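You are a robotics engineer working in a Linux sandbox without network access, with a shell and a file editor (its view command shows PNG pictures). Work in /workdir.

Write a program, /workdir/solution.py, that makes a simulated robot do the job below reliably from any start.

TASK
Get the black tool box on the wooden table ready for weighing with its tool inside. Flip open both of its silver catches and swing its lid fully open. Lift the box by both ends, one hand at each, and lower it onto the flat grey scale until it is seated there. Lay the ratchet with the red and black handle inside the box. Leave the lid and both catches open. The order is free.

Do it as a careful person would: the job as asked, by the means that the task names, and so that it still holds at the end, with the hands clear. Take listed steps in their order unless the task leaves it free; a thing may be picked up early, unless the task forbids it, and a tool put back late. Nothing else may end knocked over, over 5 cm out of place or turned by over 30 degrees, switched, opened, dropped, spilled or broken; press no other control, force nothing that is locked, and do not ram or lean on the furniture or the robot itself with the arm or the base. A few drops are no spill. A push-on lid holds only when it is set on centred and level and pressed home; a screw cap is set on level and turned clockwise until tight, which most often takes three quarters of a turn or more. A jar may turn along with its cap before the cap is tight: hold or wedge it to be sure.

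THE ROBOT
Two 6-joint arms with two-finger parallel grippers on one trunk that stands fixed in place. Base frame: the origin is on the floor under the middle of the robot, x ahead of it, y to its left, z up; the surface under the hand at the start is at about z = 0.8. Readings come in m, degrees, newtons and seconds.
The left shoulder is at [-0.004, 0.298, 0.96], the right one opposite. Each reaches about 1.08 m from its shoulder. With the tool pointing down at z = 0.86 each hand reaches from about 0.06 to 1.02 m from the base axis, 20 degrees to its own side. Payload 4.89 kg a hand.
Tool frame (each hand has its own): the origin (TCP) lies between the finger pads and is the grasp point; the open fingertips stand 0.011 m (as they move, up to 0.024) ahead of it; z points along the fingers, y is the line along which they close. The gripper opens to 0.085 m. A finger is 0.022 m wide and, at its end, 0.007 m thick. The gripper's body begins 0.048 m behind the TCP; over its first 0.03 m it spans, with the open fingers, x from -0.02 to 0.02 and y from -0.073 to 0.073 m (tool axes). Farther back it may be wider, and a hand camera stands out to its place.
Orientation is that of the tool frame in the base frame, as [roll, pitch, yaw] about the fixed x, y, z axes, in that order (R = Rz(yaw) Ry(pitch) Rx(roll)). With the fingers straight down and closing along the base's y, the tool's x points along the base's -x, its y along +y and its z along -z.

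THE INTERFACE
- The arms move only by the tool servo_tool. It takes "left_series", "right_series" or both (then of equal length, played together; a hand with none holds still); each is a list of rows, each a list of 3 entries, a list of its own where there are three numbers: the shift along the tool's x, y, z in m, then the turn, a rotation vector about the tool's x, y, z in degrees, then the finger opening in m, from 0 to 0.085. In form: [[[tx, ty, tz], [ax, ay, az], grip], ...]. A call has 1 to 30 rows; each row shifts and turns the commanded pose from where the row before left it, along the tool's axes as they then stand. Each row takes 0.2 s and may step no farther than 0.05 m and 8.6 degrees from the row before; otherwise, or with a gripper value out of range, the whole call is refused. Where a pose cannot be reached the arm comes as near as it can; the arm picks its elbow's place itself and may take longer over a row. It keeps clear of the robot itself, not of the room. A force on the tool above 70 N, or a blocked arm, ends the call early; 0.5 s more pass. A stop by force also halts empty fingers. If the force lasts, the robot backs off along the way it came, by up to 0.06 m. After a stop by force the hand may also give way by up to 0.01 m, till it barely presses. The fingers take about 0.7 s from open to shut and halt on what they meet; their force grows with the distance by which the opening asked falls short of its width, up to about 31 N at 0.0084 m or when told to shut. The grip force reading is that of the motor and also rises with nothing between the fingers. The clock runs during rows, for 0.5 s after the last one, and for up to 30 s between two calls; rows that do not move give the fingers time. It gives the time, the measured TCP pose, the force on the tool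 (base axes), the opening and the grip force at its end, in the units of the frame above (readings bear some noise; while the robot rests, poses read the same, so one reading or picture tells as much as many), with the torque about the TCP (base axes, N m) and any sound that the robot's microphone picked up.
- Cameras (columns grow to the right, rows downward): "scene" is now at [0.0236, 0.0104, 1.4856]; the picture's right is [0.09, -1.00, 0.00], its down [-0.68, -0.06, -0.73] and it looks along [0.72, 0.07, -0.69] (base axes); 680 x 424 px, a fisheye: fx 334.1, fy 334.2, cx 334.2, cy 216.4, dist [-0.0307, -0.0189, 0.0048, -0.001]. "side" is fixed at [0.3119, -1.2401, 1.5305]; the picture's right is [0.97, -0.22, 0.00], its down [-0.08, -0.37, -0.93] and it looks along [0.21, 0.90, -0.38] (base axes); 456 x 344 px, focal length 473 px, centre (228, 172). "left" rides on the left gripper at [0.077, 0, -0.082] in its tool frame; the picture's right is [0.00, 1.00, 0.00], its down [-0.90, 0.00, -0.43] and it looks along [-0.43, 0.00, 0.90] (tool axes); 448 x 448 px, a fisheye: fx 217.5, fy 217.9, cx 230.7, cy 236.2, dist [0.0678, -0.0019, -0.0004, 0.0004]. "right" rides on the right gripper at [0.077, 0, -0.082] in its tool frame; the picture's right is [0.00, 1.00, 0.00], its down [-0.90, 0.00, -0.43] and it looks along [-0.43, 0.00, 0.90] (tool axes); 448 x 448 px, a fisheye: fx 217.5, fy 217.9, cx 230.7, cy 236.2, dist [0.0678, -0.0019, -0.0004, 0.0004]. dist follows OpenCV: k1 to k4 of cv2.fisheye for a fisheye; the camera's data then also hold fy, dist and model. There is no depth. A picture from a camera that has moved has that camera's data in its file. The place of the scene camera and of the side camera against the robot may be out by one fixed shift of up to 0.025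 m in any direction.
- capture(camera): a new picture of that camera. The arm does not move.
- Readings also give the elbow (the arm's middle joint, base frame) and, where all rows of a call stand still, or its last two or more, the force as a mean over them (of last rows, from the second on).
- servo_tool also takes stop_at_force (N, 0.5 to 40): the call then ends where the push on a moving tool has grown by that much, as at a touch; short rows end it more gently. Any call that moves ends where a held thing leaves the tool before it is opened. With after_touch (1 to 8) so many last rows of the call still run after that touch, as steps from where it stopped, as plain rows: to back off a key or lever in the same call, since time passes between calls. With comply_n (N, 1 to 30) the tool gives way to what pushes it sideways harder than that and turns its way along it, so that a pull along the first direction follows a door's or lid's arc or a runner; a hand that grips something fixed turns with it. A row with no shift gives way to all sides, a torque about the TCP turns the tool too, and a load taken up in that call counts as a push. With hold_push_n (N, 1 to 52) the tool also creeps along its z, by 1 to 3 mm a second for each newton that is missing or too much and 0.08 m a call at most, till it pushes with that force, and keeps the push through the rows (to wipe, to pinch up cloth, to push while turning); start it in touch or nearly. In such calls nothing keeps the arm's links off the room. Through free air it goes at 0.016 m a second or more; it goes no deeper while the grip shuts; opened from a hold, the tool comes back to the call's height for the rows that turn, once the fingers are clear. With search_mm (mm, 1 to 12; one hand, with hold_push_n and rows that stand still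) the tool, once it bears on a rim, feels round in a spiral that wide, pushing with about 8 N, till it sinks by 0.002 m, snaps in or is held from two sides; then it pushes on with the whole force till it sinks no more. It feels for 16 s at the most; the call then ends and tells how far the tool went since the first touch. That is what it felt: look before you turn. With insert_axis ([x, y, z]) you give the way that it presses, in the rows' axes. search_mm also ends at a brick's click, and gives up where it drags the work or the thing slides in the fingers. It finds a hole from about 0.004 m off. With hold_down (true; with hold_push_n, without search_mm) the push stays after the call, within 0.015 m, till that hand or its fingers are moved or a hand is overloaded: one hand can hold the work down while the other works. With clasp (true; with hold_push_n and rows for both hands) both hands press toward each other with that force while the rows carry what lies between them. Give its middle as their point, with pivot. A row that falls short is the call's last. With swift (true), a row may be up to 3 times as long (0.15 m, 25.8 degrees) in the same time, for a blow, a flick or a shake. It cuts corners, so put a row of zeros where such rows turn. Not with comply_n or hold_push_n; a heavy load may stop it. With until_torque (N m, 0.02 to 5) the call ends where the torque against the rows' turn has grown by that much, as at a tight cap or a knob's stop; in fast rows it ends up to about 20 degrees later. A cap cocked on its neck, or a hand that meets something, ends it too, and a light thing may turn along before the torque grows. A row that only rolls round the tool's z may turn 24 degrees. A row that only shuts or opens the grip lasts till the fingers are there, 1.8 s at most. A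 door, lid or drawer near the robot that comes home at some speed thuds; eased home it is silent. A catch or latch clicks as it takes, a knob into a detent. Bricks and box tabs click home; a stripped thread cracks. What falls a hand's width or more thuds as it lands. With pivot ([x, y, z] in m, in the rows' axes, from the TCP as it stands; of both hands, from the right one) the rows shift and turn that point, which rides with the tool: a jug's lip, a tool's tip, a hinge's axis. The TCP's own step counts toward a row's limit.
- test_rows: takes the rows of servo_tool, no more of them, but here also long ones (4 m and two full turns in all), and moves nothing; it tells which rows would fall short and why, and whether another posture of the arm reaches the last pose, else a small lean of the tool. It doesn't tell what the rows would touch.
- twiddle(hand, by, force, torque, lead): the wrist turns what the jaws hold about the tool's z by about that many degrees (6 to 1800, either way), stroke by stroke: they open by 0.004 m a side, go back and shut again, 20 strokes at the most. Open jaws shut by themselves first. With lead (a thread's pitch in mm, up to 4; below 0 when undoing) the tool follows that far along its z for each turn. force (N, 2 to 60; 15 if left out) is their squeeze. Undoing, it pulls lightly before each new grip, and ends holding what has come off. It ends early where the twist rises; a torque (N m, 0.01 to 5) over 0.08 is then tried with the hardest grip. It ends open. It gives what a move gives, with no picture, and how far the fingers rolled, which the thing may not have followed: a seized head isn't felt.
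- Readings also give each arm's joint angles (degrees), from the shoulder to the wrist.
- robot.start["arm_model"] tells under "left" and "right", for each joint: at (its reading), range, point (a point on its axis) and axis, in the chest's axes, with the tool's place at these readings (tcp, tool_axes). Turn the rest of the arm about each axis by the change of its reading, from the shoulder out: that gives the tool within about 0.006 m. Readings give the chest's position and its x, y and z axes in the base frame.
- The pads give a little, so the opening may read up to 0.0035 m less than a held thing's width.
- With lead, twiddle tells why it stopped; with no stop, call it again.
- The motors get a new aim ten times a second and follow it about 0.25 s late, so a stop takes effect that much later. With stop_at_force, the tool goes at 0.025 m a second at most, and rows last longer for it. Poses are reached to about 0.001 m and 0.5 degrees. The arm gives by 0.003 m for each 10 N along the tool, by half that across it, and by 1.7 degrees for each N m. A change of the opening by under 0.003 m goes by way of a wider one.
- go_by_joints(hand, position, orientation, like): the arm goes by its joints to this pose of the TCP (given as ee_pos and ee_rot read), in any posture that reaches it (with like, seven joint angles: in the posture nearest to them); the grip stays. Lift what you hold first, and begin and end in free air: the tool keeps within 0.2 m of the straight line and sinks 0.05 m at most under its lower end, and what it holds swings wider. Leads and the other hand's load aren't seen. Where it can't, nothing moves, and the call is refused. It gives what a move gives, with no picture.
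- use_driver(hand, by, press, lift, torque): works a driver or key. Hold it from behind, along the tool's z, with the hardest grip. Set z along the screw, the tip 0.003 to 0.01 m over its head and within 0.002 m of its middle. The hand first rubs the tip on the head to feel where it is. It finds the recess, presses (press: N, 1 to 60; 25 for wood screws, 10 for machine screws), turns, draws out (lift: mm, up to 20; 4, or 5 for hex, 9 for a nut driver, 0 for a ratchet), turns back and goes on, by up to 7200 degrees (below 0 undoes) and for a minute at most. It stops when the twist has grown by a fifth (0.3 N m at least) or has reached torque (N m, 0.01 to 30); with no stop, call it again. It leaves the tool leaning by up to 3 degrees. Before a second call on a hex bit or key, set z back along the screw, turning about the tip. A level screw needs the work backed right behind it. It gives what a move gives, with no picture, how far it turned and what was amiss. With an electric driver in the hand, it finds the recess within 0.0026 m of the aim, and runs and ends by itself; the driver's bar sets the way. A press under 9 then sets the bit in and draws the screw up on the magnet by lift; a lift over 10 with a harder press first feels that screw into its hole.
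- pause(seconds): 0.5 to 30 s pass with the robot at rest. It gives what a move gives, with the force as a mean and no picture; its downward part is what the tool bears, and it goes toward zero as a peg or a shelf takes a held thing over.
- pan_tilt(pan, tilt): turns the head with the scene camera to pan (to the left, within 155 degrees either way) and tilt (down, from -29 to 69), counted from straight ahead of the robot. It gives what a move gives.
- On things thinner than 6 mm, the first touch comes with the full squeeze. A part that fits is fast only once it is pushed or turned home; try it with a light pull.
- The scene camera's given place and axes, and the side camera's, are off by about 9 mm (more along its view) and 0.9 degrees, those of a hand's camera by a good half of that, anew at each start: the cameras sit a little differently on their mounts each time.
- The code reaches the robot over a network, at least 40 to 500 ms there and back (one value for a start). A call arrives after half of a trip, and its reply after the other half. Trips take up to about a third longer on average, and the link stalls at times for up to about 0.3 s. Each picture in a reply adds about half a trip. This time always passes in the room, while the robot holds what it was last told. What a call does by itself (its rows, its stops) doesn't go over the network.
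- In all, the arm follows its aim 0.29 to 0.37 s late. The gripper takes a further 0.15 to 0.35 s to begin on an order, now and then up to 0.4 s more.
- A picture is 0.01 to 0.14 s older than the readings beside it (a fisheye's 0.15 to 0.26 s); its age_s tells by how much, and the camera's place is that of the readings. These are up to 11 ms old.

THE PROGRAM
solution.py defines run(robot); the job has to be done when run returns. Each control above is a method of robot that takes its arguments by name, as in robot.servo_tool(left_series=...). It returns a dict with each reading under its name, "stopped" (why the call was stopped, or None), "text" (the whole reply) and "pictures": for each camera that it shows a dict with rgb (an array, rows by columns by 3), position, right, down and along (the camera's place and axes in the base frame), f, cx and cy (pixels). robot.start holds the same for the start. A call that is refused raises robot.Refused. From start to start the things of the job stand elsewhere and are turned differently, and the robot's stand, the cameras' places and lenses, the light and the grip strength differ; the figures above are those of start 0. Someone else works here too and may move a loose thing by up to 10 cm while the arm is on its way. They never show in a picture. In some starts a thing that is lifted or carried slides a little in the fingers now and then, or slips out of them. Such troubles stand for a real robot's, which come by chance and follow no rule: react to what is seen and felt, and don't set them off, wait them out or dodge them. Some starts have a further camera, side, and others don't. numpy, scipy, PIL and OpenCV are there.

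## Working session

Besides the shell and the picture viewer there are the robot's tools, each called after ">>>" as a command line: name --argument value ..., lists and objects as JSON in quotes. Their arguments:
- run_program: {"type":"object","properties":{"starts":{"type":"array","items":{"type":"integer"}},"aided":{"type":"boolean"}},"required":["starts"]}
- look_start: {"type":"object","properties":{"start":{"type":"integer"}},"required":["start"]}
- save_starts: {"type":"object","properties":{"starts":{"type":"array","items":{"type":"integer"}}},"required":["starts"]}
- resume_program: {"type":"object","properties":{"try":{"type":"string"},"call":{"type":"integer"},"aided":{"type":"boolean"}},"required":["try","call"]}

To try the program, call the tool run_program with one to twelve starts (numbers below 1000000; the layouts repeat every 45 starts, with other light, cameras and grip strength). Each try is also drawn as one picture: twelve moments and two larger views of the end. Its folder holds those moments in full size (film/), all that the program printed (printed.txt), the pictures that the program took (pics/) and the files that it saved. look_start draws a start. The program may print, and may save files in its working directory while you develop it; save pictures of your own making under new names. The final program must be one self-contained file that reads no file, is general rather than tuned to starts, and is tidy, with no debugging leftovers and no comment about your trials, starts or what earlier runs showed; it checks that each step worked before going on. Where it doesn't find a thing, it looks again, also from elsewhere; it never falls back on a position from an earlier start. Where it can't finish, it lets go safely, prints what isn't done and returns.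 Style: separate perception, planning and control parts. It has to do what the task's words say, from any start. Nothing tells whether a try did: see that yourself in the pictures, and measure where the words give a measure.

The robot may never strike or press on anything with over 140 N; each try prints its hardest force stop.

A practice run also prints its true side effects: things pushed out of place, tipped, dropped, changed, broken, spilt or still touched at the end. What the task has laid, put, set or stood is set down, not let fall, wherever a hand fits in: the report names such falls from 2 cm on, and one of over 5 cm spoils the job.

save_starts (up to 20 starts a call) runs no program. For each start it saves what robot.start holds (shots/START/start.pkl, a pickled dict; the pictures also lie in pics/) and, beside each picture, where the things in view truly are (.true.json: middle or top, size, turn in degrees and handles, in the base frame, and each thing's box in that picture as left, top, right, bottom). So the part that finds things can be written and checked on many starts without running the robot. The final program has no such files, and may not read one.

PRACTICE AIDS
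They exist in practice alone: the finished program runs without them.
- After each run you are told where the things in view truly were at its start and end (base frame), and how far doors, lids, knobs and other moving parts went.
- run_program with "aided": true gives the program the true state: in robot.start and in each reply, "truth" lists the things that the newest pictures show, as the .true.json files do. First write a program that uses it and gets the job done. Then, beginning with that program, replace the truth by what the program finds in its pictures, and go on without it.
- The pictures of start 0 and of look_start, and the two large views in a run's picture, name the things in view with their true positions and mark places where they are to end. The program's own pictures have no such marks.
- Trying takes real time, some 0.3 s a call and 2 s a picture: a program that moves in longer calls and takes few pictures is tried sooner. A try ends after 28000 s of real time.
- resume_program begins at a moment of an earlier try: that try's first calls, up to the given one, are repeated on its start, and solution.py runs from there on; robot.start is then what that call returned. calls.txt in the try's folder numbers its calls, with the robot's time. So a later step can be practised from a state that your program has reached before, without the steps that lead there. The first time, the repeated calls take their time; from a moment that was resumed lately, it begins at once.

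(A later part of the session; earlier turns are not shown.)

>>> run_program --starts '[134,1007,1064,1072,1125,51]' --aided true

```text
start 134: the program ran to its end; ended at 318 s after 119 calls; force stops 0; side effects: none; picture: runs/044_start134/film.png
truly, at the start (base frame, m): left tool box catch middle [0.911, 0.063, 0.918], turned to 0.0 degrees (shut 0.0, open 80.0); right tool box catch middle [1.062, 0.27, 0.918], turned to 0.0 degrees (shut 0.0, open 80.0); tool box lid middle [0.9, 0.23, 0.952], turned to -0.0 degrees (shut 0.0, open 105.0); tool box middle [0.897, 0.232, 0.86], turned 144.0 degrees; parts scale middle [0.557, 0.001, 0.809], turned 170.0 degrees; ratchet middle [0.535, -0.254, 0.816], turned -18.0 degrees
truly, at the end (base frame, m): left tool box catch middle [0.481, -0.175, 0.905], turned to 80.0 degrees (shut 0.0, open 80.0); right tool box catch middle [0.744, -0.037, 0.905], turned to 80.0 degrees (shut 0.0, open 80.0); tool box lid middle [0.487, 0.133, 1.033], turned to 105.0 degrees (shut 0.0, open 105.0); tool box middle [0.561, -0.008, 0.878], turned 118.0 degrees; parts scale middle [0.557, 0.001, 0.809], turned 170.0 degrees; ratchet middle [0.588, 0.007, 0.838], turned -153.0 degrees; inside of the tool box top [0.561, -0.008, 0.821], turned 118.0 degrees
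truly, parts that move: left tool box catch turns from 0 (shut) to 80 (open) degrees: 0 at the start, 0 to 80 on the way, 80 at the end; right tool box catch turns from 0 (shut) to 80 (open) degrees: 0 at the start, 0 to 80 on the way, 80 at the end; tool box lid turns from 0 (shut) to 105 (open) degrees: -0 at the start, -0 to 105 on the way, 105 at the end; parts scale tare button slides from 0 (shut) to 2 (open) mm: -0 at the start, -0 to -0 on the way, -0 at the end
plan: carry(0.84,0.15,159) carryS(-0.01,0.01,-53) open ratchet 10s
The open box stands on the scale with the ratchet in it.
calls 119 clock 316.2

start 1007: the program ran to its end; ended at 368 s after 128 calls; force stops 0; side effects: none; picture: runs/044_start1007/film.png
truly, at the start (base frame, m): left tool box catch middle [0.763, -0.183, 0.918], turned to 0.0 degrees (shut 0.0, open 80.0); right tool box catch middle [1.012, -0.246, 0.918], turned to 0.0 degrees (shut 0.0, open 80.0); tool box lid middle [0.914, -0.111, 0.952], turned to -0.0 degrees (shut 0.0, open 105.0); tool box middle [0.915, -0.107, 0.86], turned 76.0 degrees; parts scale middle [0.934, 0.196, 0.809], turned 16.0 degrees; ratchet middle [0.665, 0.272, 0.816], turned -64.0 degrees
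truly, at the end (base frame, m): left tool box catch middle [0.84, 0.374, 0.905], turned to 80.0 degrees (shut 0.0, open 80.0); right tool box catch middle [0.768, 0.086, 0.905], turned to 80.0 degrees (shut 0.0, open 80.0); tool box lid middle [1.065, 0.164, 1.033], turned to 105.0 degrees (shut 0.0, open 105.0); tool box middle [0.911, 0.203, 0.878], turned -14.0 degrees; parts scale middle [0.935, 0.196, 0.809], turned 16.0 degrees; ratchet middle [0.917, 0.226, 0.838], turned 76.0 degrees; inside of the tool box top [0.911, 0.203, 0.821], turned -14.0 degrees
truly, parts that move: left tool box catch turns from 0 (shut) to 80 (open) degrees: 0 at the start, 0 to 80 on the way, 80 at the end; right tool box catch turns from 0 (shut) to 80 (open) degrees: 0 at the start, 0 to 80 on the way, 80 at the end; tool box lid turns from 0 (shut) to 105 (open) degrees: -0 at the start, -0 to 105 on the way, 105 at the end; parts scale tare button slides from 0 (shut) to 2 (open) mm: -0 at the start, -0 to -0 on the way, -0 at the end
plan: carry(0.79,-0.05,23) open ratchet carryS(-0.02,0.01,-30) 19s
The open box stands on the scale with the ratchet in it.
calls 128 clock 368.3

start 1064: the program ran to its end; ended at 307 s after 112 calls; force stops 0; side effects: none; picture: runs/044_start1064/film.png
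truly, at the start (base frame, m): left tool box catch middle [0.795, 0.029, 0.918], turned to 0.0 degrees (shut 0.0, open 80.0); right tool box catch middle [0.557, -0.068, 0.918], turned to 0.0 degrees (shut 0.0, open 80.0); tool box lid middle [0.717, -0.118, 0.952], turned to -0.0 degrees (shut 0.0, open 105.0); tool box middle [0.718, -0.122, 0.86], turned -68.0 degrees; parts scale middle [0.315, 0.023, 0.809], turned -1.0 degrees; ratchet middle [0.547, -0.34, 0.816], turned 1.0 degrees
truly, at the end (base frame, m): left tool box catch middle [0.304, 0.219, 0.905], turned to 80.0 degrees (shut 0.0, open 80.0); right tool box catch middle [0.122, -0.015, 0.905], turned to 80.0 degrees (shut 0.0, open 80.0); tool box lid middle [0.426, -0.063, 1.033], turned to 105.0 degrees (shut 0.0, open 105.0); tool box middle [0.301, 0.034, 0.878], turned -38.0 degrees; parts scale middle [0.315, 0.023, 0.809], turned -1.0 degrees; ratchet middle [0.276, 0.016, 0.838], turned -113.0 degrees; inside of the tool box top [0.301, 0.034, 0.821], turned -38.0 degrees
truly, parts that move: left tool box catch turns from 0 (shut) to 80 (open) degrees: 0 at the start, 0 to 80 on the way, 80 at the end; right tool box catch turns from 0 (shut) to 80 (open) degrees: 0 at the start, 0 to 80 on the way, 80 at the end; tool box lid turns from 0 (shut) to 105 (open) degrees: -0 at the start, -0 to 105 on the way, 105 at the end; parts scale tare button slides from 0 (shut) to 2 (open) mm: -0 at the start, -0 to -0 on the way, -0 at the end
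Setback: a move was stopped: stopped in row 10 (right hand): the force on the tool changed by as much as was asked; the commanded pose now lies on the row's line, as far along as the tool got.
plan: open carryS(-0.01,0.01,-38) ratchet 2s
The open box stands on the scale with the ratchet in it.
calls 112 clock 305.4

start 1072: the program ran to its end; ended at 332 s after 131 calls; force stops 0; side effects: none; picture: runs/044_start1072/film.png
truly, at the start (base frame, m): left tool box catch middle [0.669, -0.015, 0.918], turned to 0.0 degrees (shut 0.0, open 80.0); right tool box catch middle [0.925, -0.034, 0.918], turned to 0.0 degrees (shut 0.0, open 80.0); tool box lid middle [0.805, 0.082, 0.952], turned to -0.0 degrees (shut 0.0, open 105.0); tool box middle [0.805, 0.086, 0.86], turned 86.0 degrees; parts scale middle [0.46, 0.19, 0.809], turned 171.0 degrees; ratchet middle [0.334, -0.006, 0.816], turned -168.0 degrees
truly, at the end (base frame, m): left tool box catch middle [0.323, 0.05, 0.905], turned to 80.0 degrees (shut 0.0, open 80.0); right tool box catch middle [0.618, 0.08, 0.905], turned to 80.0 degrees (shut 0.0, open 80.0); tool box lid middle [0.444, 0.334, 1.033], turned to 105.0 degrees (shut 0.0, open 105.0); tool box middle [0.46, 0.176, 0.878], turned 96.0 degrees; parts scale middle [0.46, 0.19, 0.809], turned 171.0 degrees; ratchet middle [0.497, 0.179, 0.838], turned -174.0 degrees; inside of the tool box top [0.46, 0.176, 0.821], turned 96.0 degrees
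truly, parts that move: left tool box catch turns from 0 (shut) to 80 (open) degrees: 0 at the start, 0 to 80 on the way, 80 at the end; right tool box catch turns from 0 (shut) to 80 (open) degrees: 0 at the start, 0 to 80 on the way, 80 at the end; tool box lid turns from 0 (shut) to 105 (open) degrees: -0 at the start, -0 to 105 on the way, 105 at the end; parts scale tare button slides from 0 (shut) to 2 (open) mm: -0 at the start, -0 to -0 on the way, -0 at the end
plan: carry(0.71,-0.15,60) open ratchet carryS(-0.00,0.02,-75) 9s
The open box stands on the scale with the ratchet in it.
calls 131 clock 331.9

start 1125: the program ran to its end; ended at 338 s after 129 calls; force stops 0; side effects: none; picture: runs/044_start1125/film.png
truly, at the start (base frame, m): left tool box catch middle [0.912, -0.152, 0.918], turned to 0.0 degrees (shut 0.0, open 80.0); right tool box catch middle [1.035, 0.074, 0.918], turned to 0.0 degrees (shut 0.0, open 80.0); tool box lid middle [0.879, 0.012, 0.952], turned to -0.0 degrees (shut 0.0, open 105.0); tool box middle [0.876, 0.014, 0.86], turned 151.0 degrees; parts scale middle [0.567, 0.179, 0.809], turned -166.0 degrees; ratchet middle [0.428, -0.334, 0.816], turned -172.0 degrees
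truly, at the end (base frame, m): left tool box catch middle [0.519, -0.007, 0.905], turned to 80.0 degrees (shut 0.0, open 80.0); right tool box catch middle [0.76, 0.166, 0.905], turned to 80.0 degrees (shut 0.0, open 80.0); tool box lid middle [0.481, 0.298, 1.033], turned to 105.0 degrees (shut 0.0, open 105.0); tool box middle [0.575, 0.169, 0.878], turned 126.0 degrees; parts scale middle [0.567, 0.179, 0.809], turned -166.0 degrees; ratchet middle [0.602, 0.189, 0.838], turned -145.0 degrees; inside of the tool box top [0.575, 0.169, 0.821], turned 126.0 degrees
truly, parts that move: left tool box catch turns from 0 (shut) to 80 (open) degrees: 0 at the start, 0 to 80 on the way, 80 at the end; right tool box catch turns from 0 (shut) to 80 (open) degrees: 0 at the start, 0 to 80 on the way, 80 at the end; tool box lid turns from 0 (shut) to 105 (open) degrees: -0 at the start, -0 to 105 on the way, 105 at the end; parts scale tare button slides from 0 (shut) to 2 (open) mm: -0 at the start, -0 to -0 on the way, -0 at the end
plan: carry(0.46,-0.10,105) open ratchet carryS(-0.00,0.01,-68) 23s
!! #118 the left forearm leant on something, up to 9 N
The open box stands on the scale with the ratchet in it.
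calls 129 clock 336.9

start 51: the program ran to its end; ended at 232 s after 96 calls; force stops 0; side effects: none; picture: runs/044_start51/film.png
truly, at the start (base frame, m): left tool box catch middle [0.529, 0.35, 0.918], turned to 0.0 degrees (shut 0.0, open 80.0); right tool box catch middle [0.51, 0.094, 0.918], turned to 0.0 degrees (shut 0.0, open 80.0); tool box lid middle [0.626, 0.214, 0.952], turned to -0.0 degrees (shut 0.0, open 105.0); tool box middle [0.63, 0.214, 0.86], turned -4.0 degrees; parts scale middle [0.33, 0.174, 0.809], turned -163.0 degrees; ratchet middle [0.493, -0.175, 0.816], turned 150.0 degrees
truly, at the end (base frame, m): left tool box catch middle [0.336, 0.353, 0.905], turned to 80.0 degrees (shut 0.0, open 80.0); right tool box catch middle [0.164, 0.112, 0.905], turned to 80.0 degrees (shut 0.0, open 80.0); tool box lid middle [0.469, 0.075, 1.033], turned to 105.0 degrees (shut 0.0, open 105.0); tool box middle [0.34, 0.168, 0.878], turned -36.0 degrees; parts scale middle [0.33, 0.174, 0.809], turned -163.0 degrees; ratchet middle [0.316, 0.138, 0.838], turned 54.0 degrees; inside of the tool box top [0.34, 0.168, 0.821], turned -36.0 degrees; parts scale tare button middle [0.253, 0.24, 0.819], slid to -0.0 (shut 0.0, open 0.002)
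truly, parts that move: left tool box catch turns from 0 (shut) to 80 (open) degrees: 0 at the start, 0 to 80 on the way, 80 at the end; right tool box catch turns from 0 (shut) to 80 (open) degrees: 0 at the start, 0 to 80 on the way, 80 at the end; tool box lid turns from 0 (shut) to 105 (open) degrees: -0 at the start, -0 to 105 on the way, 105 at the end; parts scale tare button slides from 0 (shut) to 2 (open) mm: -0 at the start, -0 to -0 on the way, -0 at the end
plan: open ratchet carryS(-0.01,0.01,128) 1s
The open box stands on the scale with the ratchet in it.
calls 96 clock 230.7
```

```bash
cd /workdir; ls; cat build.sh; wc -l src/*; ls runs | tail -10; grep -v Tracker.update runs/044_start1125/trace.txt | cut -c1-200 | tail -70
```

```text
build.sh
cam.py
dev.py
dev2.py
dev3.py
dev4.py
dev5.py
e1.py
exp_slide.py
explib.py
g1.py
g2.py
g3.py
g4.py
g5.py
lib.py
mkresume.py
mont.py
o1.txt
o2.txt
pics
replay.py
runs
shots
solution.py
src
start0
t1.py
t10.py
t11.py
t12.py
t13.py
t14.py
t15.py
t16.py
t17.py
t18.py
t19.py
t2.py
t20.py
t21.py
t22.py
t23.py
t24.py
t25.py
t26.py
t27.py
t28.py
t29.py
t3.py
t30.py
t31.py
t32.py
t33.py
t34.py
t35.py
t36.py
t37.py
t38.py
t39.py
t4.py
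t40.py
t5.py
t6.py
t7.py
t8.py
t9.py
t_kin.py
tables.pkl
tr.py
#!/bin/bash
cd /workdir; cat src/p*.py > solution.py; for f in "$@"; do cat $f >> solution.py; done; python3 -c "import ast;ast.parse(open('solution.py').read())" && wc -l solution.py
   415 src/p0_common.py
   591 src/p1_perception.py
   703 src/p2_planning.py
   257 src/p3_control.py
   324 src/p4_job.py
  2290 total
035_start140
035_start141
035_start142
035_start143
044_start1007
044_start1064
044_start1072
044_start1125
044_start134
044_start51
Skills.pick right
  #79 t233 n1 r [ 0.466 -0.344  0.876] F[0.  0.1 0.1] M[ 0.01 -0.04 -0.02] w0.0321 
  #80 t236 n6 r [ 0.469 -0.343  0.827] F[ 0.1  0.4 -0.3] M[ 0.01 -0.05 -0.03] w0.0321 
  #81 t237 n2 r [ 0.469 -0.343  0.826] F[-0.5  1.   0.5] M[-0.01 -0.01  0.  ] w0.0321 
  #82 t239 n1 r [ 0.469 -0.344  0.826] F[-0.2  0.1  0.1] M[-0.03 -0.08  0.01] w0.0156 
  #83 t241 n8 r [ 0.469 -0.343  0.843] F[ 0.   0.1 -2.5] M[ 0.01  0.01 -0.01] w0.0156 
  #84 t243 n3 r [ 0.469 -0.344  0.879] F[-0.1  0.3 -1.9] M[-0.01  0.    0.01] w0.0156 
  #85 t248 n24 r [ 0.46  -0.099  0.988] F[ 0.4  0.1 -2.4] M[-0.01 -0.01  0.02] w0.0156 
  #86 pic right
  #87 pic scene
Eyes.follow_box -> True lid 105 (0.4593 -0.0992 105.0) err(0.3 -0.2 -0.0) sp0.9
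Skills.lay right
  #88 t254 n18 r [ 0.46  -0.1    0.905] F[ 0.2 -0.3 -2.8] M[-0.01  0.01 -0.03] w0.0156 
  #89 t258 n17 r [ 0.46 -0.1   0.83] F[ 0.6 -0.3 -2.3] M[-0.01  0.01 -0.01] w0.0156 ['stopped in row 17 (right hand): the force on the tool changed by as much as was asked; the commanded pose now ']
  #90 t259 n1 r [ 0.46  -0.099  0.83 ] F[ 0.1 -0.1 -0.7] M[-0.01  0.02 -0.03] w0.0324 
  #91 t263 n14 r [ 0.458 -0.099  1.028] F[-0.   0.2  0.4] M[ 0.01  0.01 -0.02] w0.0324 
  #92 pic right
Eyes.search_ratchet -> True in=True (0.4916 -0.0920 -164.2) err(-0.4 -1.0 1.8)
Job.carry
  #93 t269 n22 l [ 0.642 -0.012  1.028] F[ 0.  -0.  -0.4] M[ 0.01  0.   -0.01] w0.0452 
  #94 t273 n20 r [ 0.257 -0.112  1.027] F[-0.1 -0.1 -0.2] M[-0.01  0.    0.01] w0.0455 
  #95 pic scene
  #96 pic left
  #97 pic right
Eyes.follow_box -> True lid 105 (0.4589 -0.0995 105.0) err(-0.1 -0.5 -0.0) sp0.7
Eyes.search_scale -> True (0.5664 0.1792 -166.9) err(-0.6 0.2 -0.9)
Porter.take
  #98 t281 n11 l [ 0.64  -0.011  0.907] F[ 0.  -0.   0.1] M[ 0.02 -0.03 -0.03] w0.0452 r [ 0.258 -0.113  0.903] F[-0.  -0.1 -0.1] M[0. 0. 0.] w0.0455 
  #99 t282 n1 l [ 0.641 -0.01   0.906] F[-0.6  0.1 -0.2] M[-0.02 -0.01  0.  ] w0.0452 r [ 0.258 -0.113  0.903] F[0.4 0.2 0.2] M[ 0.02  0.02 -0.01] w0.0455 
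  #100 t284 n1 l [ 0.641 -0.01   0.906] F[-1.1  1.1 -0.1] M[ 0.43 -1.52 -0.29] w0.0087 r [ 0.258 -0.113  0.904] F[ 1. -0. -0.] M[-0.36 -0.08 -0.03] w0.0039 
  #101 t286 n9 l [ 0.642 -0.011  0.926] F[ -1.8   0.9 -16. ] M[ 0.32 -1.51 -0.49] w0.0096 r [ 0.258 -0.113  0.924] F[ 1.8 -0.9 -8.2] M[ 0.08 -0.01 -0.07] w0.0039 
  #102 t289 n10 l [ 0.642 -0.011  0.954] F[ -1.8   0.7 -16.3] M[ 0.37 -1.46 -0.43] w0.0096 r [ 0.258 -0.113  0.952] F[ 1.6 -0.8 -8.4] M[ 0.04 -0.05 -0.01] w0.0039 
  #103 t293 n12 l [0.661 0.072 0.954] F[ -0.1   1.  -16.1] M[ 0.45 -1.47 -0.48] w0.0096 r [ 0.289 -0.064  0.951] F[ 0.4 -0.9 -8.6] M[0.07 0.05 0.03] w0.0039 
  #104 pic scene
Eyes.search_scale -> True (0.5664 0.1792 -166.9) err(-0.6 0.2 -0.9)
  #105 t297 n12 l [0.68  0.155 0.953] F[  0.8   1.3 -16.3] M[ 0.45 -1.51 -0.43] w0.0103 r [ 0.322 -0.015  0.951] F[-0.7 -0.8 -8.2] M[0.17 0.1  0.17] w0.0039 
  #106 pic scene
Eyes.search_scale -> True (0.5664 0.1792 -166.9) err(-0.6 0.2 -0.9)
  #107 t300 n12 l [0.698 0.237 0.954] F[  1.1   2.1 -15.2] M[ 0.58 -1.09 -0.4 ] w0.0103 r [0.355 0.035 0.95 ] F[-1.6 -1.8 -9.5] M[-0.01  0.04  0.14] w0.0039 
  #108 pic scene
Eyes.search_scale -> True (0.5664 0.1792 -166.9) err(-0.6 0.2 -0.9)
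  #109 t304 n12 l [0.713 0.317 0.954] F[  2.3   2.1 -15.3] M[ 0.54 -1.09 -0.29] w0.0098 r [0.39  0.086 0.95 ] F[-2.1 -2.2 -9.6] M[0.02 0.16 0.13] w0.0039 
  #110 pic scene
Eyes.search_scale -> True (0.5664 0.1792 -166.9) err(-0.6 0.2 -0.9)
  #111 t307 n8 l [0.713 0.317 0.937] F[  2.1   2.3 -15.1] M[ 0.56 -1.09 -0.31] w0.0098 r [0.391 0.085 0.933] F[-1.9 -2.  -9.6] M[0.08 0.12 0.13] w0.0039 
  #112 t308 n4 l [0.713 0.317 0.933] F[  2.9   2.9 -15.4] M[ 0.6  -1.09 -0.34] w0.0098 r [0.39  0.085 0.93 ] F[-3.  -2.6 -9.6] M[0.08 0.15 0.14] w0.0039 
  #113 t310 n4 l [0.713 0.317 0.929] F[  2.3   2.3 -15.3] M[ 0.61 -1.09 -0.34] w0.0098 r [0.39  0.085 0.927] F[-2.2 -2.3 -9.4] M[0.03 0.14 0.13] w0.0039 
  #114 t311 n4 l [0.713 0.317 0.928] F[ 0.7  2.5 -9.6] M[ 0.6  -1.11 -0.3 ] w0.0098 r [0.391 0.085 0.925] F[-1.5 -1.3 -7.5] M[0.04 0.13 0.14] w0.0039 
  #115 t313 n4 l [0.713 0.317 0.928] F[-0.8  3.2 -2.4] M[ 0.66 -1.1  -0.49] w0.0098 r [0.39  0.085 0.924] F[-1.4 -1.1 -4.2] M[0.26 0.2  0.13] w0.0039 
  #116 t315 n4 l [0.713 0.317 0.928] F[-1.7  3.5  0.6] M[ 0.53 -1.19 -0.59] w0.0098 r [0.39  0.085 0.924] F[-1.4 -2.7 -2.1] M[-0.25 -0.17  0.05] w0.0039 
  #117 t316 n4 l [0.713 0.317 0.928] F[-1.5  3.1  1.7] M[ 0.73 -1.06 -0.63] w0.0098 r [0.39  0.085 0.923] F[-3.  -1.3 -1.1] M[-0.09 -0.03 -0.04] w0.0039 
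Porter.lower -> [0.021 0.019]
Porter.leave
  #118 t320 n1 l [0.715 0.316 0.929] F[-0.4 -0.1 -2. ] M[0.   0.02 0.02] w0.0452 r [0.391 0.085 0.923] F[ 0.2  0.1 -0.9] M[ 0.03 -0.02  0.04] w0.0449 ['the left forearm leant on something, up to 9 N']
  #119 t321 n1 l [0.715 0.316 0.929] F[-0.  -0.2  0.2] M[ 0.   -0.01 -0.01] w0.0452 r [0.391 0.085 0.923] F[ 0.1 -0.  -0.2] M[ 0.    0.   -0.01] w0.0449 
  #120 t324 n10 l [0.713 0.316 1.041] F[-0.1  0.   0.6] M[0.   0.02 0.02] w0.0452 r [0.39  0.085 1.044] F[-0.2 -0.4 -0. ] M[ 0.03 -0.04  0.03] w0.0449 
  #121 pic scene
  #122 pic left
  #123 pic right
Eyes.follow_box -> True lid 105 (0.5734 0.1701 126.3) err(-1.6 1.1 0.3) sp0.8
Job.survey
  #124 t330 n22 l [0.3   0.268 1.262] F[-0.2  0.  -0.2] M[ 0.   -0.01 -0.01] w0.0852 
  #125 t336 n22 r [ 0.301 -0.269  1.261] F[-0.1 -0.1  0. ] M[ 0.01 -0.02 -0.03] w0.0848 
  #127 pic scene
  #128 pic left
  #129 pic right
Eyes.search_box -> True lid 105 (0.5758 0.1713 126.3) err(0.8 2.3 0.3) sp1.1
Eyes.search_scale -> True (0.5664 0.1792 -166.9) err(-0.6 0.2 -0.9)
Eyes.search_ratchet -> True in=True (0.6052 0.1904 -145.1) err(3.2 1.4 -0.1)
mounts [  4.5   -15.858   9.684  -0.392  -0.692  -0.115  -0.549   1.009  -3.577   0.257  -0.615  -0.043  -2.059   2.188   2.236   0.303   0.077  -0.058]
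```

```bash
cd /workdir; grep -v Tracker.update runs/044_start1064/trace.txt | cut -c1-200 | head -50; cat runs/044_start1064/printed.txt | head -30
```

```text
Job.survey
Eyes.search_box -> True lid 0 (0.7145 -0.1209 112.1) err(-3.5 1.1 -179.9) sp3.9
  #1 t4 n7 r [ 0.303 -0.271  1.259] F[-0.1  0.1 -0.4] M[-0.01 -0.03 -0.01] w0.0853 
  #2 t9 n19 l [ 0.639 -0.078  1.198] F[ 0.4 -0.1 -0. ] M[-0.01  0.02  0.02] w0.0852 
  #3 pic left
  #4 t13 n16 l [ 0.688 -0.058  1.196] F[-0.2  0.   0. ] M[ 0.02 -0.01  0.  ] w0.0852 
  #5 t17 n16 l [ 0.716 -0.035  1.198] F[-0.2  0.1  0. ] M[-0.01  0.03 -0.02] w0.0852 
  #6 pic left
Eyes.follow_box -> True lid 0 (0.7174 -0.1214 112.2) err(-0.6 0.6 -179.8) sp0.7
  #7 t24 n23 l [0.3   0.27  1.262] F[-0.2  0.1 -0.5] M[-0.01  0.02  0.  ] w0.0852 
  #8 t28 n17 r [ 0.714 -0.143  1.214] F[ 0.4 -0.1  0. ] M[0.   0.02 0.02] w0.0853 
  #9 pic right
  #10 t35 n28 r [ 0.707 -0.102  1.211] F[-0.2  0.1  0.1] M[ 0.01  0.   -0.02] w0.0853 
  #11 pic right
Eyes.follow_box -> True lid 0 (0.7176 -0.1216 112.2) err(-0.4 0.4 -179.8) sp0.5
   handle -0.35
   handle 0.39
Eyes.tell_front -> True lid 0 (0.7176 -0.1216 -67.8) err(-0.4 0.4 0.2) sp0.5
  #12 t40 n19 r [ 0.486 -0.22   1.3  ] F[ 0.6  0.  -0.2] M[0.01 0.04 0.03] w0.0853 
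  #13 t45 n19 r [ 0.299 -0.27   1.259] F[-0.1  0.1 -0.1] M[0.01 0.   0.  ] w0.0853 
  #15 pic scene
  #16 pic left
  #17 pic right
Eyes.follow_box -> True lid 0 (0.7177 -0.1216 -67.8) err(-0.3 0.4 0.2) sp0.5
Eyes.search_scale -> True (0.3140 0.0235 -1.2) err(-1.0 0.5 -0.2)
Eyes.search_ratchet -> True in=False (0.5477 -0.3402 1.5) err(0.7 -0.2 0.5)
  #18 t56 n13 r [ 0.522 -0.343  1.027] F[ 0.6 -0.4 -0.1] M[-0.01  0.    0.03] w0.0481 
  #19 pic right
Eyes.search_ratchet -> True in=False (0.5469 -0.3392 0.7) err(-0.1 0.8 -0.2)
Skills.drag right
  #20 t66 n13 r [ 0.524 -0.337  0.838] F[0.1 0.2 0.5] M[0. 0. 0.] w0.0481 ['stopped in row 10 (right hand): the force on the tool changed by as much as was asked; the commanded pose now ']
SETBACK a move was stopped: stopped in row 10 (right hand): the force on the tool changed by as much as was asked; the commanded pose now lies on the row's line, as far along as the tool got
Job.let_go
  #21 t74 n12 r [ 0.521 -0.338  1.028] F[ 0.  -0.3  0.3] M[-0.01 -0.02 -0.02] w0.0484 
Job.survey
  #22 t78 n13 r [ 0.297 -0.271  1.258] F[-0.8  0.2  0.3] M[ 0.02 -0.03  0.  ] w0.0852 
  #24 pic scene
  #25 pic left
  #26 pic right
Eyes.search_box -> True lid 0 (0.7183 -0.1213 -68.0) err(0.3 0.7 0.0) sp1.2
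Eyes.search_scale -> True (0.3152 0.0235 0.1) err(0.2 0.5 1.1)
Eyes.search_ratchet -> True in=False (0.4688 -0.3803 6.7) err(-0.2 0.7 -0.3)
plan: open carryS(-0.01,0.01,-38) ratchet 2s
Job.open_box
  #27 t90 n21 l [ 0.571 -0.04   1.029] F[ 0.1 -0.2 -0. ] M[-0.04 -0.02  0.02] w0.0000 
  #28 pic left
Eyes.follow_box -> True lid 0 (0.7187 -0.1216 -68.0) err(0.7 0.4 0.0) sp1.0
Skills.flip_catch left
  #29 t95 n8 l [ 0.571 -0.038  0.959] F[0.3 0.1 0.2] M[ 0.   -0.02  0.01] w0.0000 
  #30 t99 n17 l [ 0.515 -0.063  0.933] F[-0.2  0.5  0.5] M[ 0.01 -0.02 -0.03] w0.0000 
Setback: a move was stopped: stopped in row 10 (right hand): the force on the tool changed by as much as was asked; the commanded pose now lies on the row's line, as far along as the tool got.
plan: open carryS(-0.01,0.01,-38) ratchet 2s
The open box stands on the scale with the ratchet in it.
calls 112 clock 305.4
```

```bash
cd /workdir; ls runs/044_start1125 runs/044_start1125/film; cat runs/044_start1125/printed.txt; grep -v Tracker.update runs/044_start1125/trace.txt | cut -c1-220 | head -90 | tail -50
```

```text
runs/044_start1125:
calls.txt
film
film.png
pics
printed.txt
solution.py
trace.txt
views.pkl

runs/044_start1125/film:
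00_0s.png
01_22s.png
02_40s.png
03_87s.png
04_114s.png
05_138s.png
06_169s.png
07_206s.png
08_249s.png
09_293s.png
10_304s.png
11_338s.png
plan: carry(0.46,-0.10,105) open ratchet carryS(-0.00,0.01,-68) 23s
!! #118 the left forearm leant on something, up to 9 N
The open box stands on the scale with the ratchet in it.
calls 129 clock 336.9
  #27 t94 n10 l [0.973 0.206 0.95 ] F[ 16.2  29.6 -11.2] M[ 0.43 -0.13 -0.04] w0.0853 r [ 0.776 -0.172  0.948] F[-16.6 -29.6 -11.4] M[-0.36  0.27  0.42] w0.0847 
  #28 t97 n12 l [0.927 0.173 0.951] F[ 23.2  31.8 -11.1] M[ 0.48 -0.2   0.02] w0.0853 r [ 0.682 -0.176  0.949] F[-23.5 -31.5 -11.3] M[-0.38  0.25  0.39] w0.0854 
  #29 t101 n12 l [0.881 0.136 0.952] F[ 26.4  27.6 -11.2] M[ 0.45 -0.24 -0.03] w0.0853 r [ 0.59  -0.176  0.949] F[-27.1 -27.8 -11.2] M[-0.28  0.32  0.33] w0.0854 
  #30 t104 n12 l [0.831 0.095 0.953] F[ 30.5  24.5 -10.7] M[ 0.43 -0.31 -0.05] w0.0853 r [ 0.5   -0.174  0.949] F[-31.  -24.7 -11.3] M[-0.3   0.39  0.15] w0.0854 
  #31 t107 n12 l [0.779 0.051 0.953] F[ 31.   18.8 -11. ] M[ 0.32 -0.38 -0.1 ] w0.0853 r [ 0.414 -0.17   0.949] F[-31.2 -19.1 -11.6] M[-0.12  0.4   0.08] w0.0854 
  #32 t110 n12 l [0.723 0.008 0.952] F[ 33.2  14.3 -10.7] M[ 0.24 -0.42 -0.03] w0.0853 r [ 0.332 -0.163  0.949] F[-33.6 -14.4 -11.4] M[-0.09  0.41  0.11] w0.0854 
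  #33 t114 n12 l [ 0.664 -0.04   0.953] F[ 34.5   9.6 -11. ] M[ 0.17 -0.4   0.04] w0.0853 r [ 0.253 -0.156  0.949] F[-35.   -9.9 -11.9] M[-0.02  0.43  0.  ] w0.0854 
  #34 t117 n12 l [ 0.664 -0.04   0.917] F[ 32.8   9.4 -11.2] M[ 0.17 -0.39  0.02] w0.0853 r [ 0.253 -0.155  0.914] F[-32.5  -9.3 -11.5] M[-0.03  0.38 -0.04] w0.0854 
  #35 t118 n4 l [ 0.664 -0.04   0.914] F[ 32.4   9.1 -11.1] M[ 0.11 -0.36  0.04] w0.0857 r [ 0.253 -0.155  0.912] F[-32.8  -8.4  -7.2] M[-0.15  0.33 -0.12] w0.0854 
  #36 t120 n4 l [ 0.664 -0.04   0.911] F[ 34.7   9.7 -10.8] M[ 0.04 -0.35  0.22] w0.0857 r [ 0.253 -0.156  0.911] F[-34.1  -7.8  -4.5] M[-0.28  0.25 -0.05] w0.0856 
  #37 t122 n4 l [ 0.664 -0.04   0.91 ] F[34.7  9.7 -5.8] M[ 0.12 -0.21  0.22] w0.0857 r [ 0.253 -0.156  0.911] F[-34.2 -10.5  -1. ] M[-0.28  0.21  0.08] w0.0856 
  #38 t123 n4 l [ 0.664 -0.04   0.91 ] F[33.4  9.8 -2.1] M[ 0.2  -0.13  0.22] w0.0857 r [ 0.253 -0.156  0.911] F[-34.  -10.8  -0.9] M[-0.44  0.15  0.01] w0.0856 
Porter.lower -> [0.001 0.001]
Porter.leave
  #39 t125 n6 l [ 0.679 -0.039  0.908] F[ 0.1 -0.3  0.1] M[ 0.02 -0.01 -0.02] w0.0853 r [ 0.241 -0.159  0.914] F[ 0.2  0.4 -0.1] M[0.   0.01 0.02] w0.0853 
  #40 t128 n11 l [ 0.689 -0.035  1.054] F[-0.1  0.   0.4] M[0.   0.01 0.02] w0.0853 r [ 0.23  -0.161  1.058] F[-0.3 -0.2  0.2] M[-0.03  0.05  0.03] w0.0853 
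  #41 pic scene
  #42 pic left
  #43 pic right
Eyes.follow_box -> True lid 0 (0.4589 -0.0991 105.1) err(-0.1 0.9 0.1) sp1.0
Job.open_box
  #44 t134 n18 l [0.498 0.151 1.223] F[ 0.2  1.2 -0.2] M[ 0.05 -0.01 -0.03] w0.0853 
  #45 t138 n18 l [0.297 0.269 1.257] F[-0.4  0.2 -0. ] M[ 0.01  0.02 -0.03] w0.0853 
  #46 t142 n16 r [ 0.598 -0.197  1.028] F[ 0.5 -0.2 -0.1] M[ 0.01 -0.01  0.02] w0.0000 
  #47 pic right
Eyes.follow_box -> True lid 0 (0.4587 -0.0987 105.1) err(-0.3 1.3 0.1) sp0.8
Skills.flip_catch right
  #48 t147 n8 r [ 0.597 -0.198  0.96 ] F[ 0.1 -0.  -0.2] M[0.01 0.   0.01] w0.0000 
  #49 t151 n17 r [ 0.651 -0.183  0.931] F[-0.3  0.1 -0.2] M[ 0.02 -0.03  0.  ] w0.0000 
  #50 t155 n17 r [ 0.653 -0.182  0.912] F[ 0.  -0.2  1.8] M[0.01 0.03 0.03] w0.0000 ['stopped in row 14 (right hand): the force on the tool changed by as much as was asked; the commanded pose now ']
  #51 t156 n5 r [ 0.654 -0.187  1.029] F[ 0.  -0.2 -0.1] M[ 0.02  0.01 -0.04] w0.0000 
  #52 t160 n12 r [ 0.388 -0.254  1.03 ] F[-0.2  0.1 -0.1] M[ 0.01 -0.03 -0.02] w0.0000 
  #53 pic right
Eyes.follow_box -> True lid 0 (0.4587 -0.0986 105.1) err(-0.3 1.4 0.1) sp0.7
Skills.flip_catch right
  #54 t164 n8 r [ 0.389 -0.253  0.961] F[ 0.2 -0.3 -0. ] M[0.02 0.01 0.  ] w0.0000 
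  #55 t169 n17 r [ 0.335 -0.269  0.931] F[-0.2 -0.4  0. ] M[ 0.   -0.01 -0.02] w0.0000 
  #56 t172 n17 r [ 0.334 -0.269  0.912] F[ 1.1 -0.8  1.3] M[ 0.03  0.   -0.02] w0.0000 ['stopped in row 13 (right hand): the force on the tool changed by as much as was asked; the commanded pose now ']
  #57 t174 n5 r [ 0.334 -0.274  1.029] F[0.3 0.8 0.1] M[-0.02 -0.02  0.  ] w0.0000 
  #58 t180 n27 r [ 0.501 -0.257  1.028] F[-0.   0.3 -0.1] M[ 0.03 -0.02 -0.04] w0.0300 
  #59 pic right
Eyes.follow_box -> True lid 0 (0.4587 -0.0985 105.1) err(-0.3 1.5 0.1) sp0.7
Skills.open_lid right
  #60 t186 n10 r [ 0.493 -0.227  0.945] F[ 0.1 -0.1 -0.1] M[ 0.02 -0.01  0.03] w0.0300 
  #61 t187 n1 r [ 0.494 -0.227  0.945] F[-0.1 -0.7  0.4] M[-0.01  0.    0.  ] w0.0300 
  #62 t188 n1 r [ 0.494 -0.227  0.945] F[ 0.  -0.3  0. ] M[-0.04  0.29  0.11] w0.0096 
  #63 t191 n8 r [ 0.494 -0.226  0.957] F[-1.5 -4.6 -2.8] M[-0.13  0.04 -0.28] w0.0096 
  #64 t196 n22 r [ 0.462 -0.109  1.129] F[ 0.6 -0.6 -1.4] M[-0.13 -0.04 -0.01] w0.0096 
  #65 t201 n21 r [0.414 0.069 1.147] F[-1.6 -1.2 -7. ] M[-0.09  0.04  0.33] w0.0096 
  #66 t203 n1 r [0.414 0.07  1.147] F[-0.1 -0.  -1.3] M[-0.01 -0.01 -0.03] w0.0301 
```

```bash
cd /workdir; cat src/p3_control.py
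```

```text
# =============================================================================
# Control
# =============================================================================

class Hands:
    """Moves the arms along given poses and reads what they feel."""

    def __init__(self, robot, arms):
        self.robot, self.arms, self.reading = robot, arms, robot.start
        self.aims = {hand: self.tool(hand) for hand in HANDS}
        self.openings = {hand: min(self.width(hand), FULL_OPENING) for hand in HANDS}
        self.unloaded = {hand: np.zeros(6) for hand in HANDS}

    def tool(self, hand):
        return tool_of(self.reading, hand)

    def width(self, hand):
        return self.reading[hand + "_width"]

    def wrench(self, hand):
        """Force and torque on the tool, counted from the last taring."""
        force = self.reading.get(hand + "_mean force", self.reading[hand + "_contact_force"])
        return np.concatenate([force, self.reading[hand + "_wrist_torque"]]) - self.unloaded[hand]

    def load(self, hand):
        return -self.wrench(hand)[2]

    def spheres(self, hand):
        return self.arms[hand].spheres(self.tool(hand), min(self.width(hand), FULL_OPENING))

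    def bulk(self):
        """Centres and radii of spheres that fill both arms."""
        return [np.concatenate(column) for column in zip(*(self.spheres(hand)[:2] for hand in HANDS))]

    def _row(self, hand, start, end):
        step = inverse(start) @ end
        turn = Rotation.from_matrix(step[:3, :3]).as_rotvec(degrees=True)
        return [step[:3, 3].tolist(), turn.tolist(), float(self.openings[hand])]

    def move(self, paths, step=ROW_LENGTH, turn=ROW_TURN, rest=0, touch=None):
        """Plays the hands' waypoints together; gives why the move stopped short, if it did.

        With touch (N), the move ends where the tool meets that much force.
        """
        paths = {hand: [self.aims[hand], *path] for hand, path in paths.items()}
        poses = {hand: path[:1] for hand, path in paths.items()}
        for legs in zip(*(itertools.pairwise(path) for path in paths.values())):
            count = max(steps_between(*leg, step, turn) for leg in legs)
            for hand, leg in zip(paths, legs):
                poses[hand].extend(between(*leg, np.arange(1, count + 1) / count))
        poses = {hand: own + own[-1:] * rest for hand, own in poses.items()}
        rows = {hand: [self._row(hand, *leg) for leg in itertools.pairwise(own)] for hand, own in poses.items()}
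        options = {} if touch is None else {"stop_at_force": touch}
        total = len(next(iter(rows.values())))
        for chunk in np.array_split(np.arange(total), -(-total // 30)):
            series = {hand + "_series": own[chunk[0]:chunk[-1] + 1] for hand, own in rows.items()}
            self.reading = self.robot.servo_tool(**series, **options)
            if self.reading["stopped"]:
                self.aims.update({hand: self.tool(hand) for hand in paths})
                return self.reading["stopped"]
            self.aims.update({hand: own[chunk[-1] + 1] for hand, own in poses.items()})
        return None

    def go(self, paths, **how):
        """A move that is to run to its end."""
        stopped = self.move(paths, **how)
        if stopped:
            raise Setback(f"a move was stopped: {stopped}")

    def approach(self, paths):
        """A slow move close to things, which is to touch nothing."""
        self.go(paths, step=0.02, rest=3, touch=7)
        self.tare(*paths)

    def grip(self, opening, *hands):
        self.openings.update(dict.fromkeys(hands, opening))
        self.move({hand: [] for hand in hands}, rest=1)

    def tare(self, *hands):
        """For hands at rest in free air: takes their poses and forces as the new zero."""
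        for hand in hands:
            self.unloaded[hand] = self.unloaded[hand] + self.wrench(hand)
            self.aims[hand] = self.tool(hand)

    def turn_head(self, target):
        pan = np.degrees(np.arctan2(target[1], target[0]))
        tilt = np.degrees(np.arctan2(1.49 - target[2], np.hypot(*target[:2])))
        self.reading = self.robot.pan_tilt(pan=float(pan), tilt=float(np.clip(tilt, 20, 62)))


class Skills:
    """The contact moves of one hand. Each starts and ends hovering, and raises Setback if it fails."""

    def __init__(self, hands):
        self.hands = hands

    def flip_catch(self, hand, tools):
        hands = self.hands
        hover, start, *arc, pressed, above = tools
        hands.approach({hand: [hover, start]})
        hands.go({hand: [start, *arc]}, step=0.005, touch=7)
        met = hands.move({hand: [pressed, shifted(pressed, -0.014 * Z)]}, step=0.002, touch=3.5)
        short = hands.tool(hand)[2, 3] - pressed[2, 3]
        hands.go({hand: [shifted(hands.aims[hand], above[:3, 3] - pressed[:3, 3])]}, step=0.025)
        if not met or abs(short) > 0.011:
            raise Setback("the catch's stop was not felt")

    def open_lid(self, hand, tools):
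        hands = self.hands
        hover, before, hold, *arc, after, above = tools
        hands.approach({hand: [hover, before, hold]})
        hands.go({hand: [hold]})
        hands.grip(0.0, hand)
        if not 0.005 < hands.width(hand) < 0.016:
            raise Setback("the lid's bar is not between the fingers")
        hands.go({hand: between(hold, arc[0], [0.4])}, step=0.004, rest=4)
        if hands.load(hand) > 8.5:
            hands.go({hand: [hold]}, step=0.004)
            raise Stuck("the lid does not lift")
        hands.go({hand: arc}, step=0.015, turn=4.0, rest=2)
        held = hands.width(hand) > 0.005
        hands.grip(BAR_OPENING, hand)
        hands.go({hand: [after, above]}, step=0.01, rest=2)
        if not held:
            raise Setback("the lid's bar left the fingers")

    def pick(self, hand, hold):
        """Takes the ratchet as deep between the fingers as the ground under it allows."""
        hands = self.hands
        hands.grip(RATCHET_OPENING, hand)
        hands.approach({hand: [hold]})
        hands.move({hand: [shifted(hold, -0.003 * Z)]}, step=0.001, touch=3)
        hands.grip(0.0, hand)
        hands.go({hand: [shifted(hold, 0.015 * Z)]}, step=0.005, rest=4)
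        if not self.holds_ratchet(hand):
            raise Setback("the ratchet was not taken up")
        hands.go({hand: [shifted(hold, 0.05 * Z)]}, step=0.012)

    def holds_ratchet(self, hand):
        return 0.004 < self.hands.width(hand) < 0.03 and self.hands.load(hand) > 1.0

    def lay(self, hand, tools):
        hands = self.hands
        hover, down, above = tools
        self.set_down(hand, hover, down)
        hands.grip(RATCHET_OPENING, hand)
        hands.go({hand: [shifted(hands.aims[hand], 0.04 * Z), above]}, step=0.02, rest=3)

    def set_down(self, hand, hover, down):
        """Lowers the held ratchet till it lies flat at about the tool pose down.

        One that hangs aslant touches early, and turns flat in the fingers under a firmer push.
        """
        hands, below = self.hands, shifted(down, -0.01 * Z)
        for way, touch in (([hover, below], 4), ([below], 14)):
            hands.move({hand: way}, step=0.005, touch=touch)
            if hands.width(hand) < 0.004:
                raise Setback("the ratchet has left the fingers")
            if hands.tool(hand)[2, 3] < down[2, 3] + 0.012:
                return
        raise Setback("the ratchet was not brought down onto the box's floor")

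    def drag(self, hand, tools):
        hands = self.hands
        _, hold, goal, above = tools
        hands.approach({hand: [hold]})
        hands.grip(0.0, hand)
        slid = 0.004 < hands.width(hand) < 0.042 and not hands.move({hand: [goal]}, step=0.005, touch=14)
        hands.grip(LOOKING_OPENING, hand)
        hands.go({hand: [raised(hands.aims[hand], above[2, 3])]}, step=0.02, rest=3)
        if not slid:
            raise Setback("the ratchet was not slid all the way")


class Porter:
    """Holds the box with both hands: pinching its end walls, or clasping it while it is shut."""

    CLASP_FORCE = 36.0

    def __init__(self, hands, box, holds, pinch):
        self.hands, self.box, self.holds, self.pinch = hands, box, holds, pinch
        self.aims = {hand: tools[-1] for hand, tools in holds.items()}
        self.inward = {hand: -outward_of(aim) for hand, aim in self.aims.items()}

    def _goals(self):
        return {hand: [self.box @ aim] for hand, aim in self.aims.items()}

    def _pushes(self):
        return {hand: -self.hands.wrench(hand)[:3] @ self.box[:3, :3] @ self.inward[hand] for hand in HANDS}

    def _advance(self, distances):
        self.aims = {hand: shifted(aim, distances[hand] * self.inward[hand]) for hand, aim in self.aims.items()}

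    def _correct_clasp(self):
        self._advance({hand: np.clip((self.CLASP_FORCE - push) / 3000, -0.002, 0.005)
                       for hand, push in self._pushes().items()})

    def take(self):
        hands = self.hands
        hands.approach({hand: self.box @ tools[:2] for hand, tools in self.holds.items()})
        if self.pinch:
            hands.go(self._goals())
            hands.grip(0.0, *HANDS)
            if not all(0.002 < hands.width(hand) < 0.022 for hand in HANDS):
                raise Setback("an end wall is not between the fingers")
            return
        self._advance(dict.fromkeys(HANDS, CLASP_GAP + 0.002))
        for _ in range(8):
            hands.go(self._goals(), step=0.004, rest=4)
            if min(self._pushes().values()) > self.CLASP_FORCE - 5:
                return
            self._correct_clasp()
        raise Setback("the box gives no hold to the clasp")

    def shift(self, box, step=0.012):
        """Moves the box to this pose; tells whether the move ran to its end."""
        start, self.box = self.box, box
        way = between(start, box, np.linspace(0, 1, steps_between(start, box, 1.0, 4.0) + 1)[1:])
        stopped = self.hands.move({hand: way @ aim for hand, aim in self.aims.items()}, step=step, turn=4.0, rest=4)
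        if not self.pinch:
            self._correct_clasp()
        return not stopped

    def bears(self):
        loads = [self.hands.load(hand) for hand in HANDS]
        return min(loads) > 0.2 * BOX_WEIGHT and sum(loads) > 0.82 * BOX_WEIGHT

    def clasps(self):
        """Whether both hands press on the box, and nothing but the table's friction against it."""
        resistance = sum(self.hands.wrench(hand)[:2] for hand in HANDS)
        return min(self._pushes().values()) > 0.3 * self.CLASP_FORCE and np.linalg.norm(resistance) < 1.4 * BOX_WEIGHT

    def lower(self):
        """Lowers each hand till its end of the box bears on something; gives the ends' heights."""
        hands = self.hands
        for _ in range(25):
            drops = {hand: np.clip((hands.load(hand) - 0.5) / 3000, 0, 0.004) for hand in HANDS}
            if max(drops.values()) < 0.0005:
                break
            hands.move({hand: [shifted(hands.aims[hand], -drop * Z)] for hand, drop in drops.items()}, rest=3)
        return np.array([hands.tool(hand)[2, 3] - aim[2, 3] for hand, aim in self.aims.items()])

    def leave(self):
        hands = self.hands
        if self.pinch:
            hands.grip(WALL_OPENING, *HANDS)
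        boxes = {hand: hands.aims[hand] @ inverse(self.aims[hand]) for hand in HANDS}
        hands.move({hand: [boxes[hand] @ self.holds[hand][1]] for hand in HANDS}, step=0.005)
        hands.go({hand: [boxes[hand] @ self.holds[hand][0]] for hand in HANDS}, step=0.02, rest=3)


def outward_of(hold):
    """The normal of the face that a hold in the box frame lies at."""
    axis = np.argmax(np.abs(hold[:2, 3]) / BOX_HALF)
    return np.sign(hold[axis, 3]) * np.eye(3)[axis]
```

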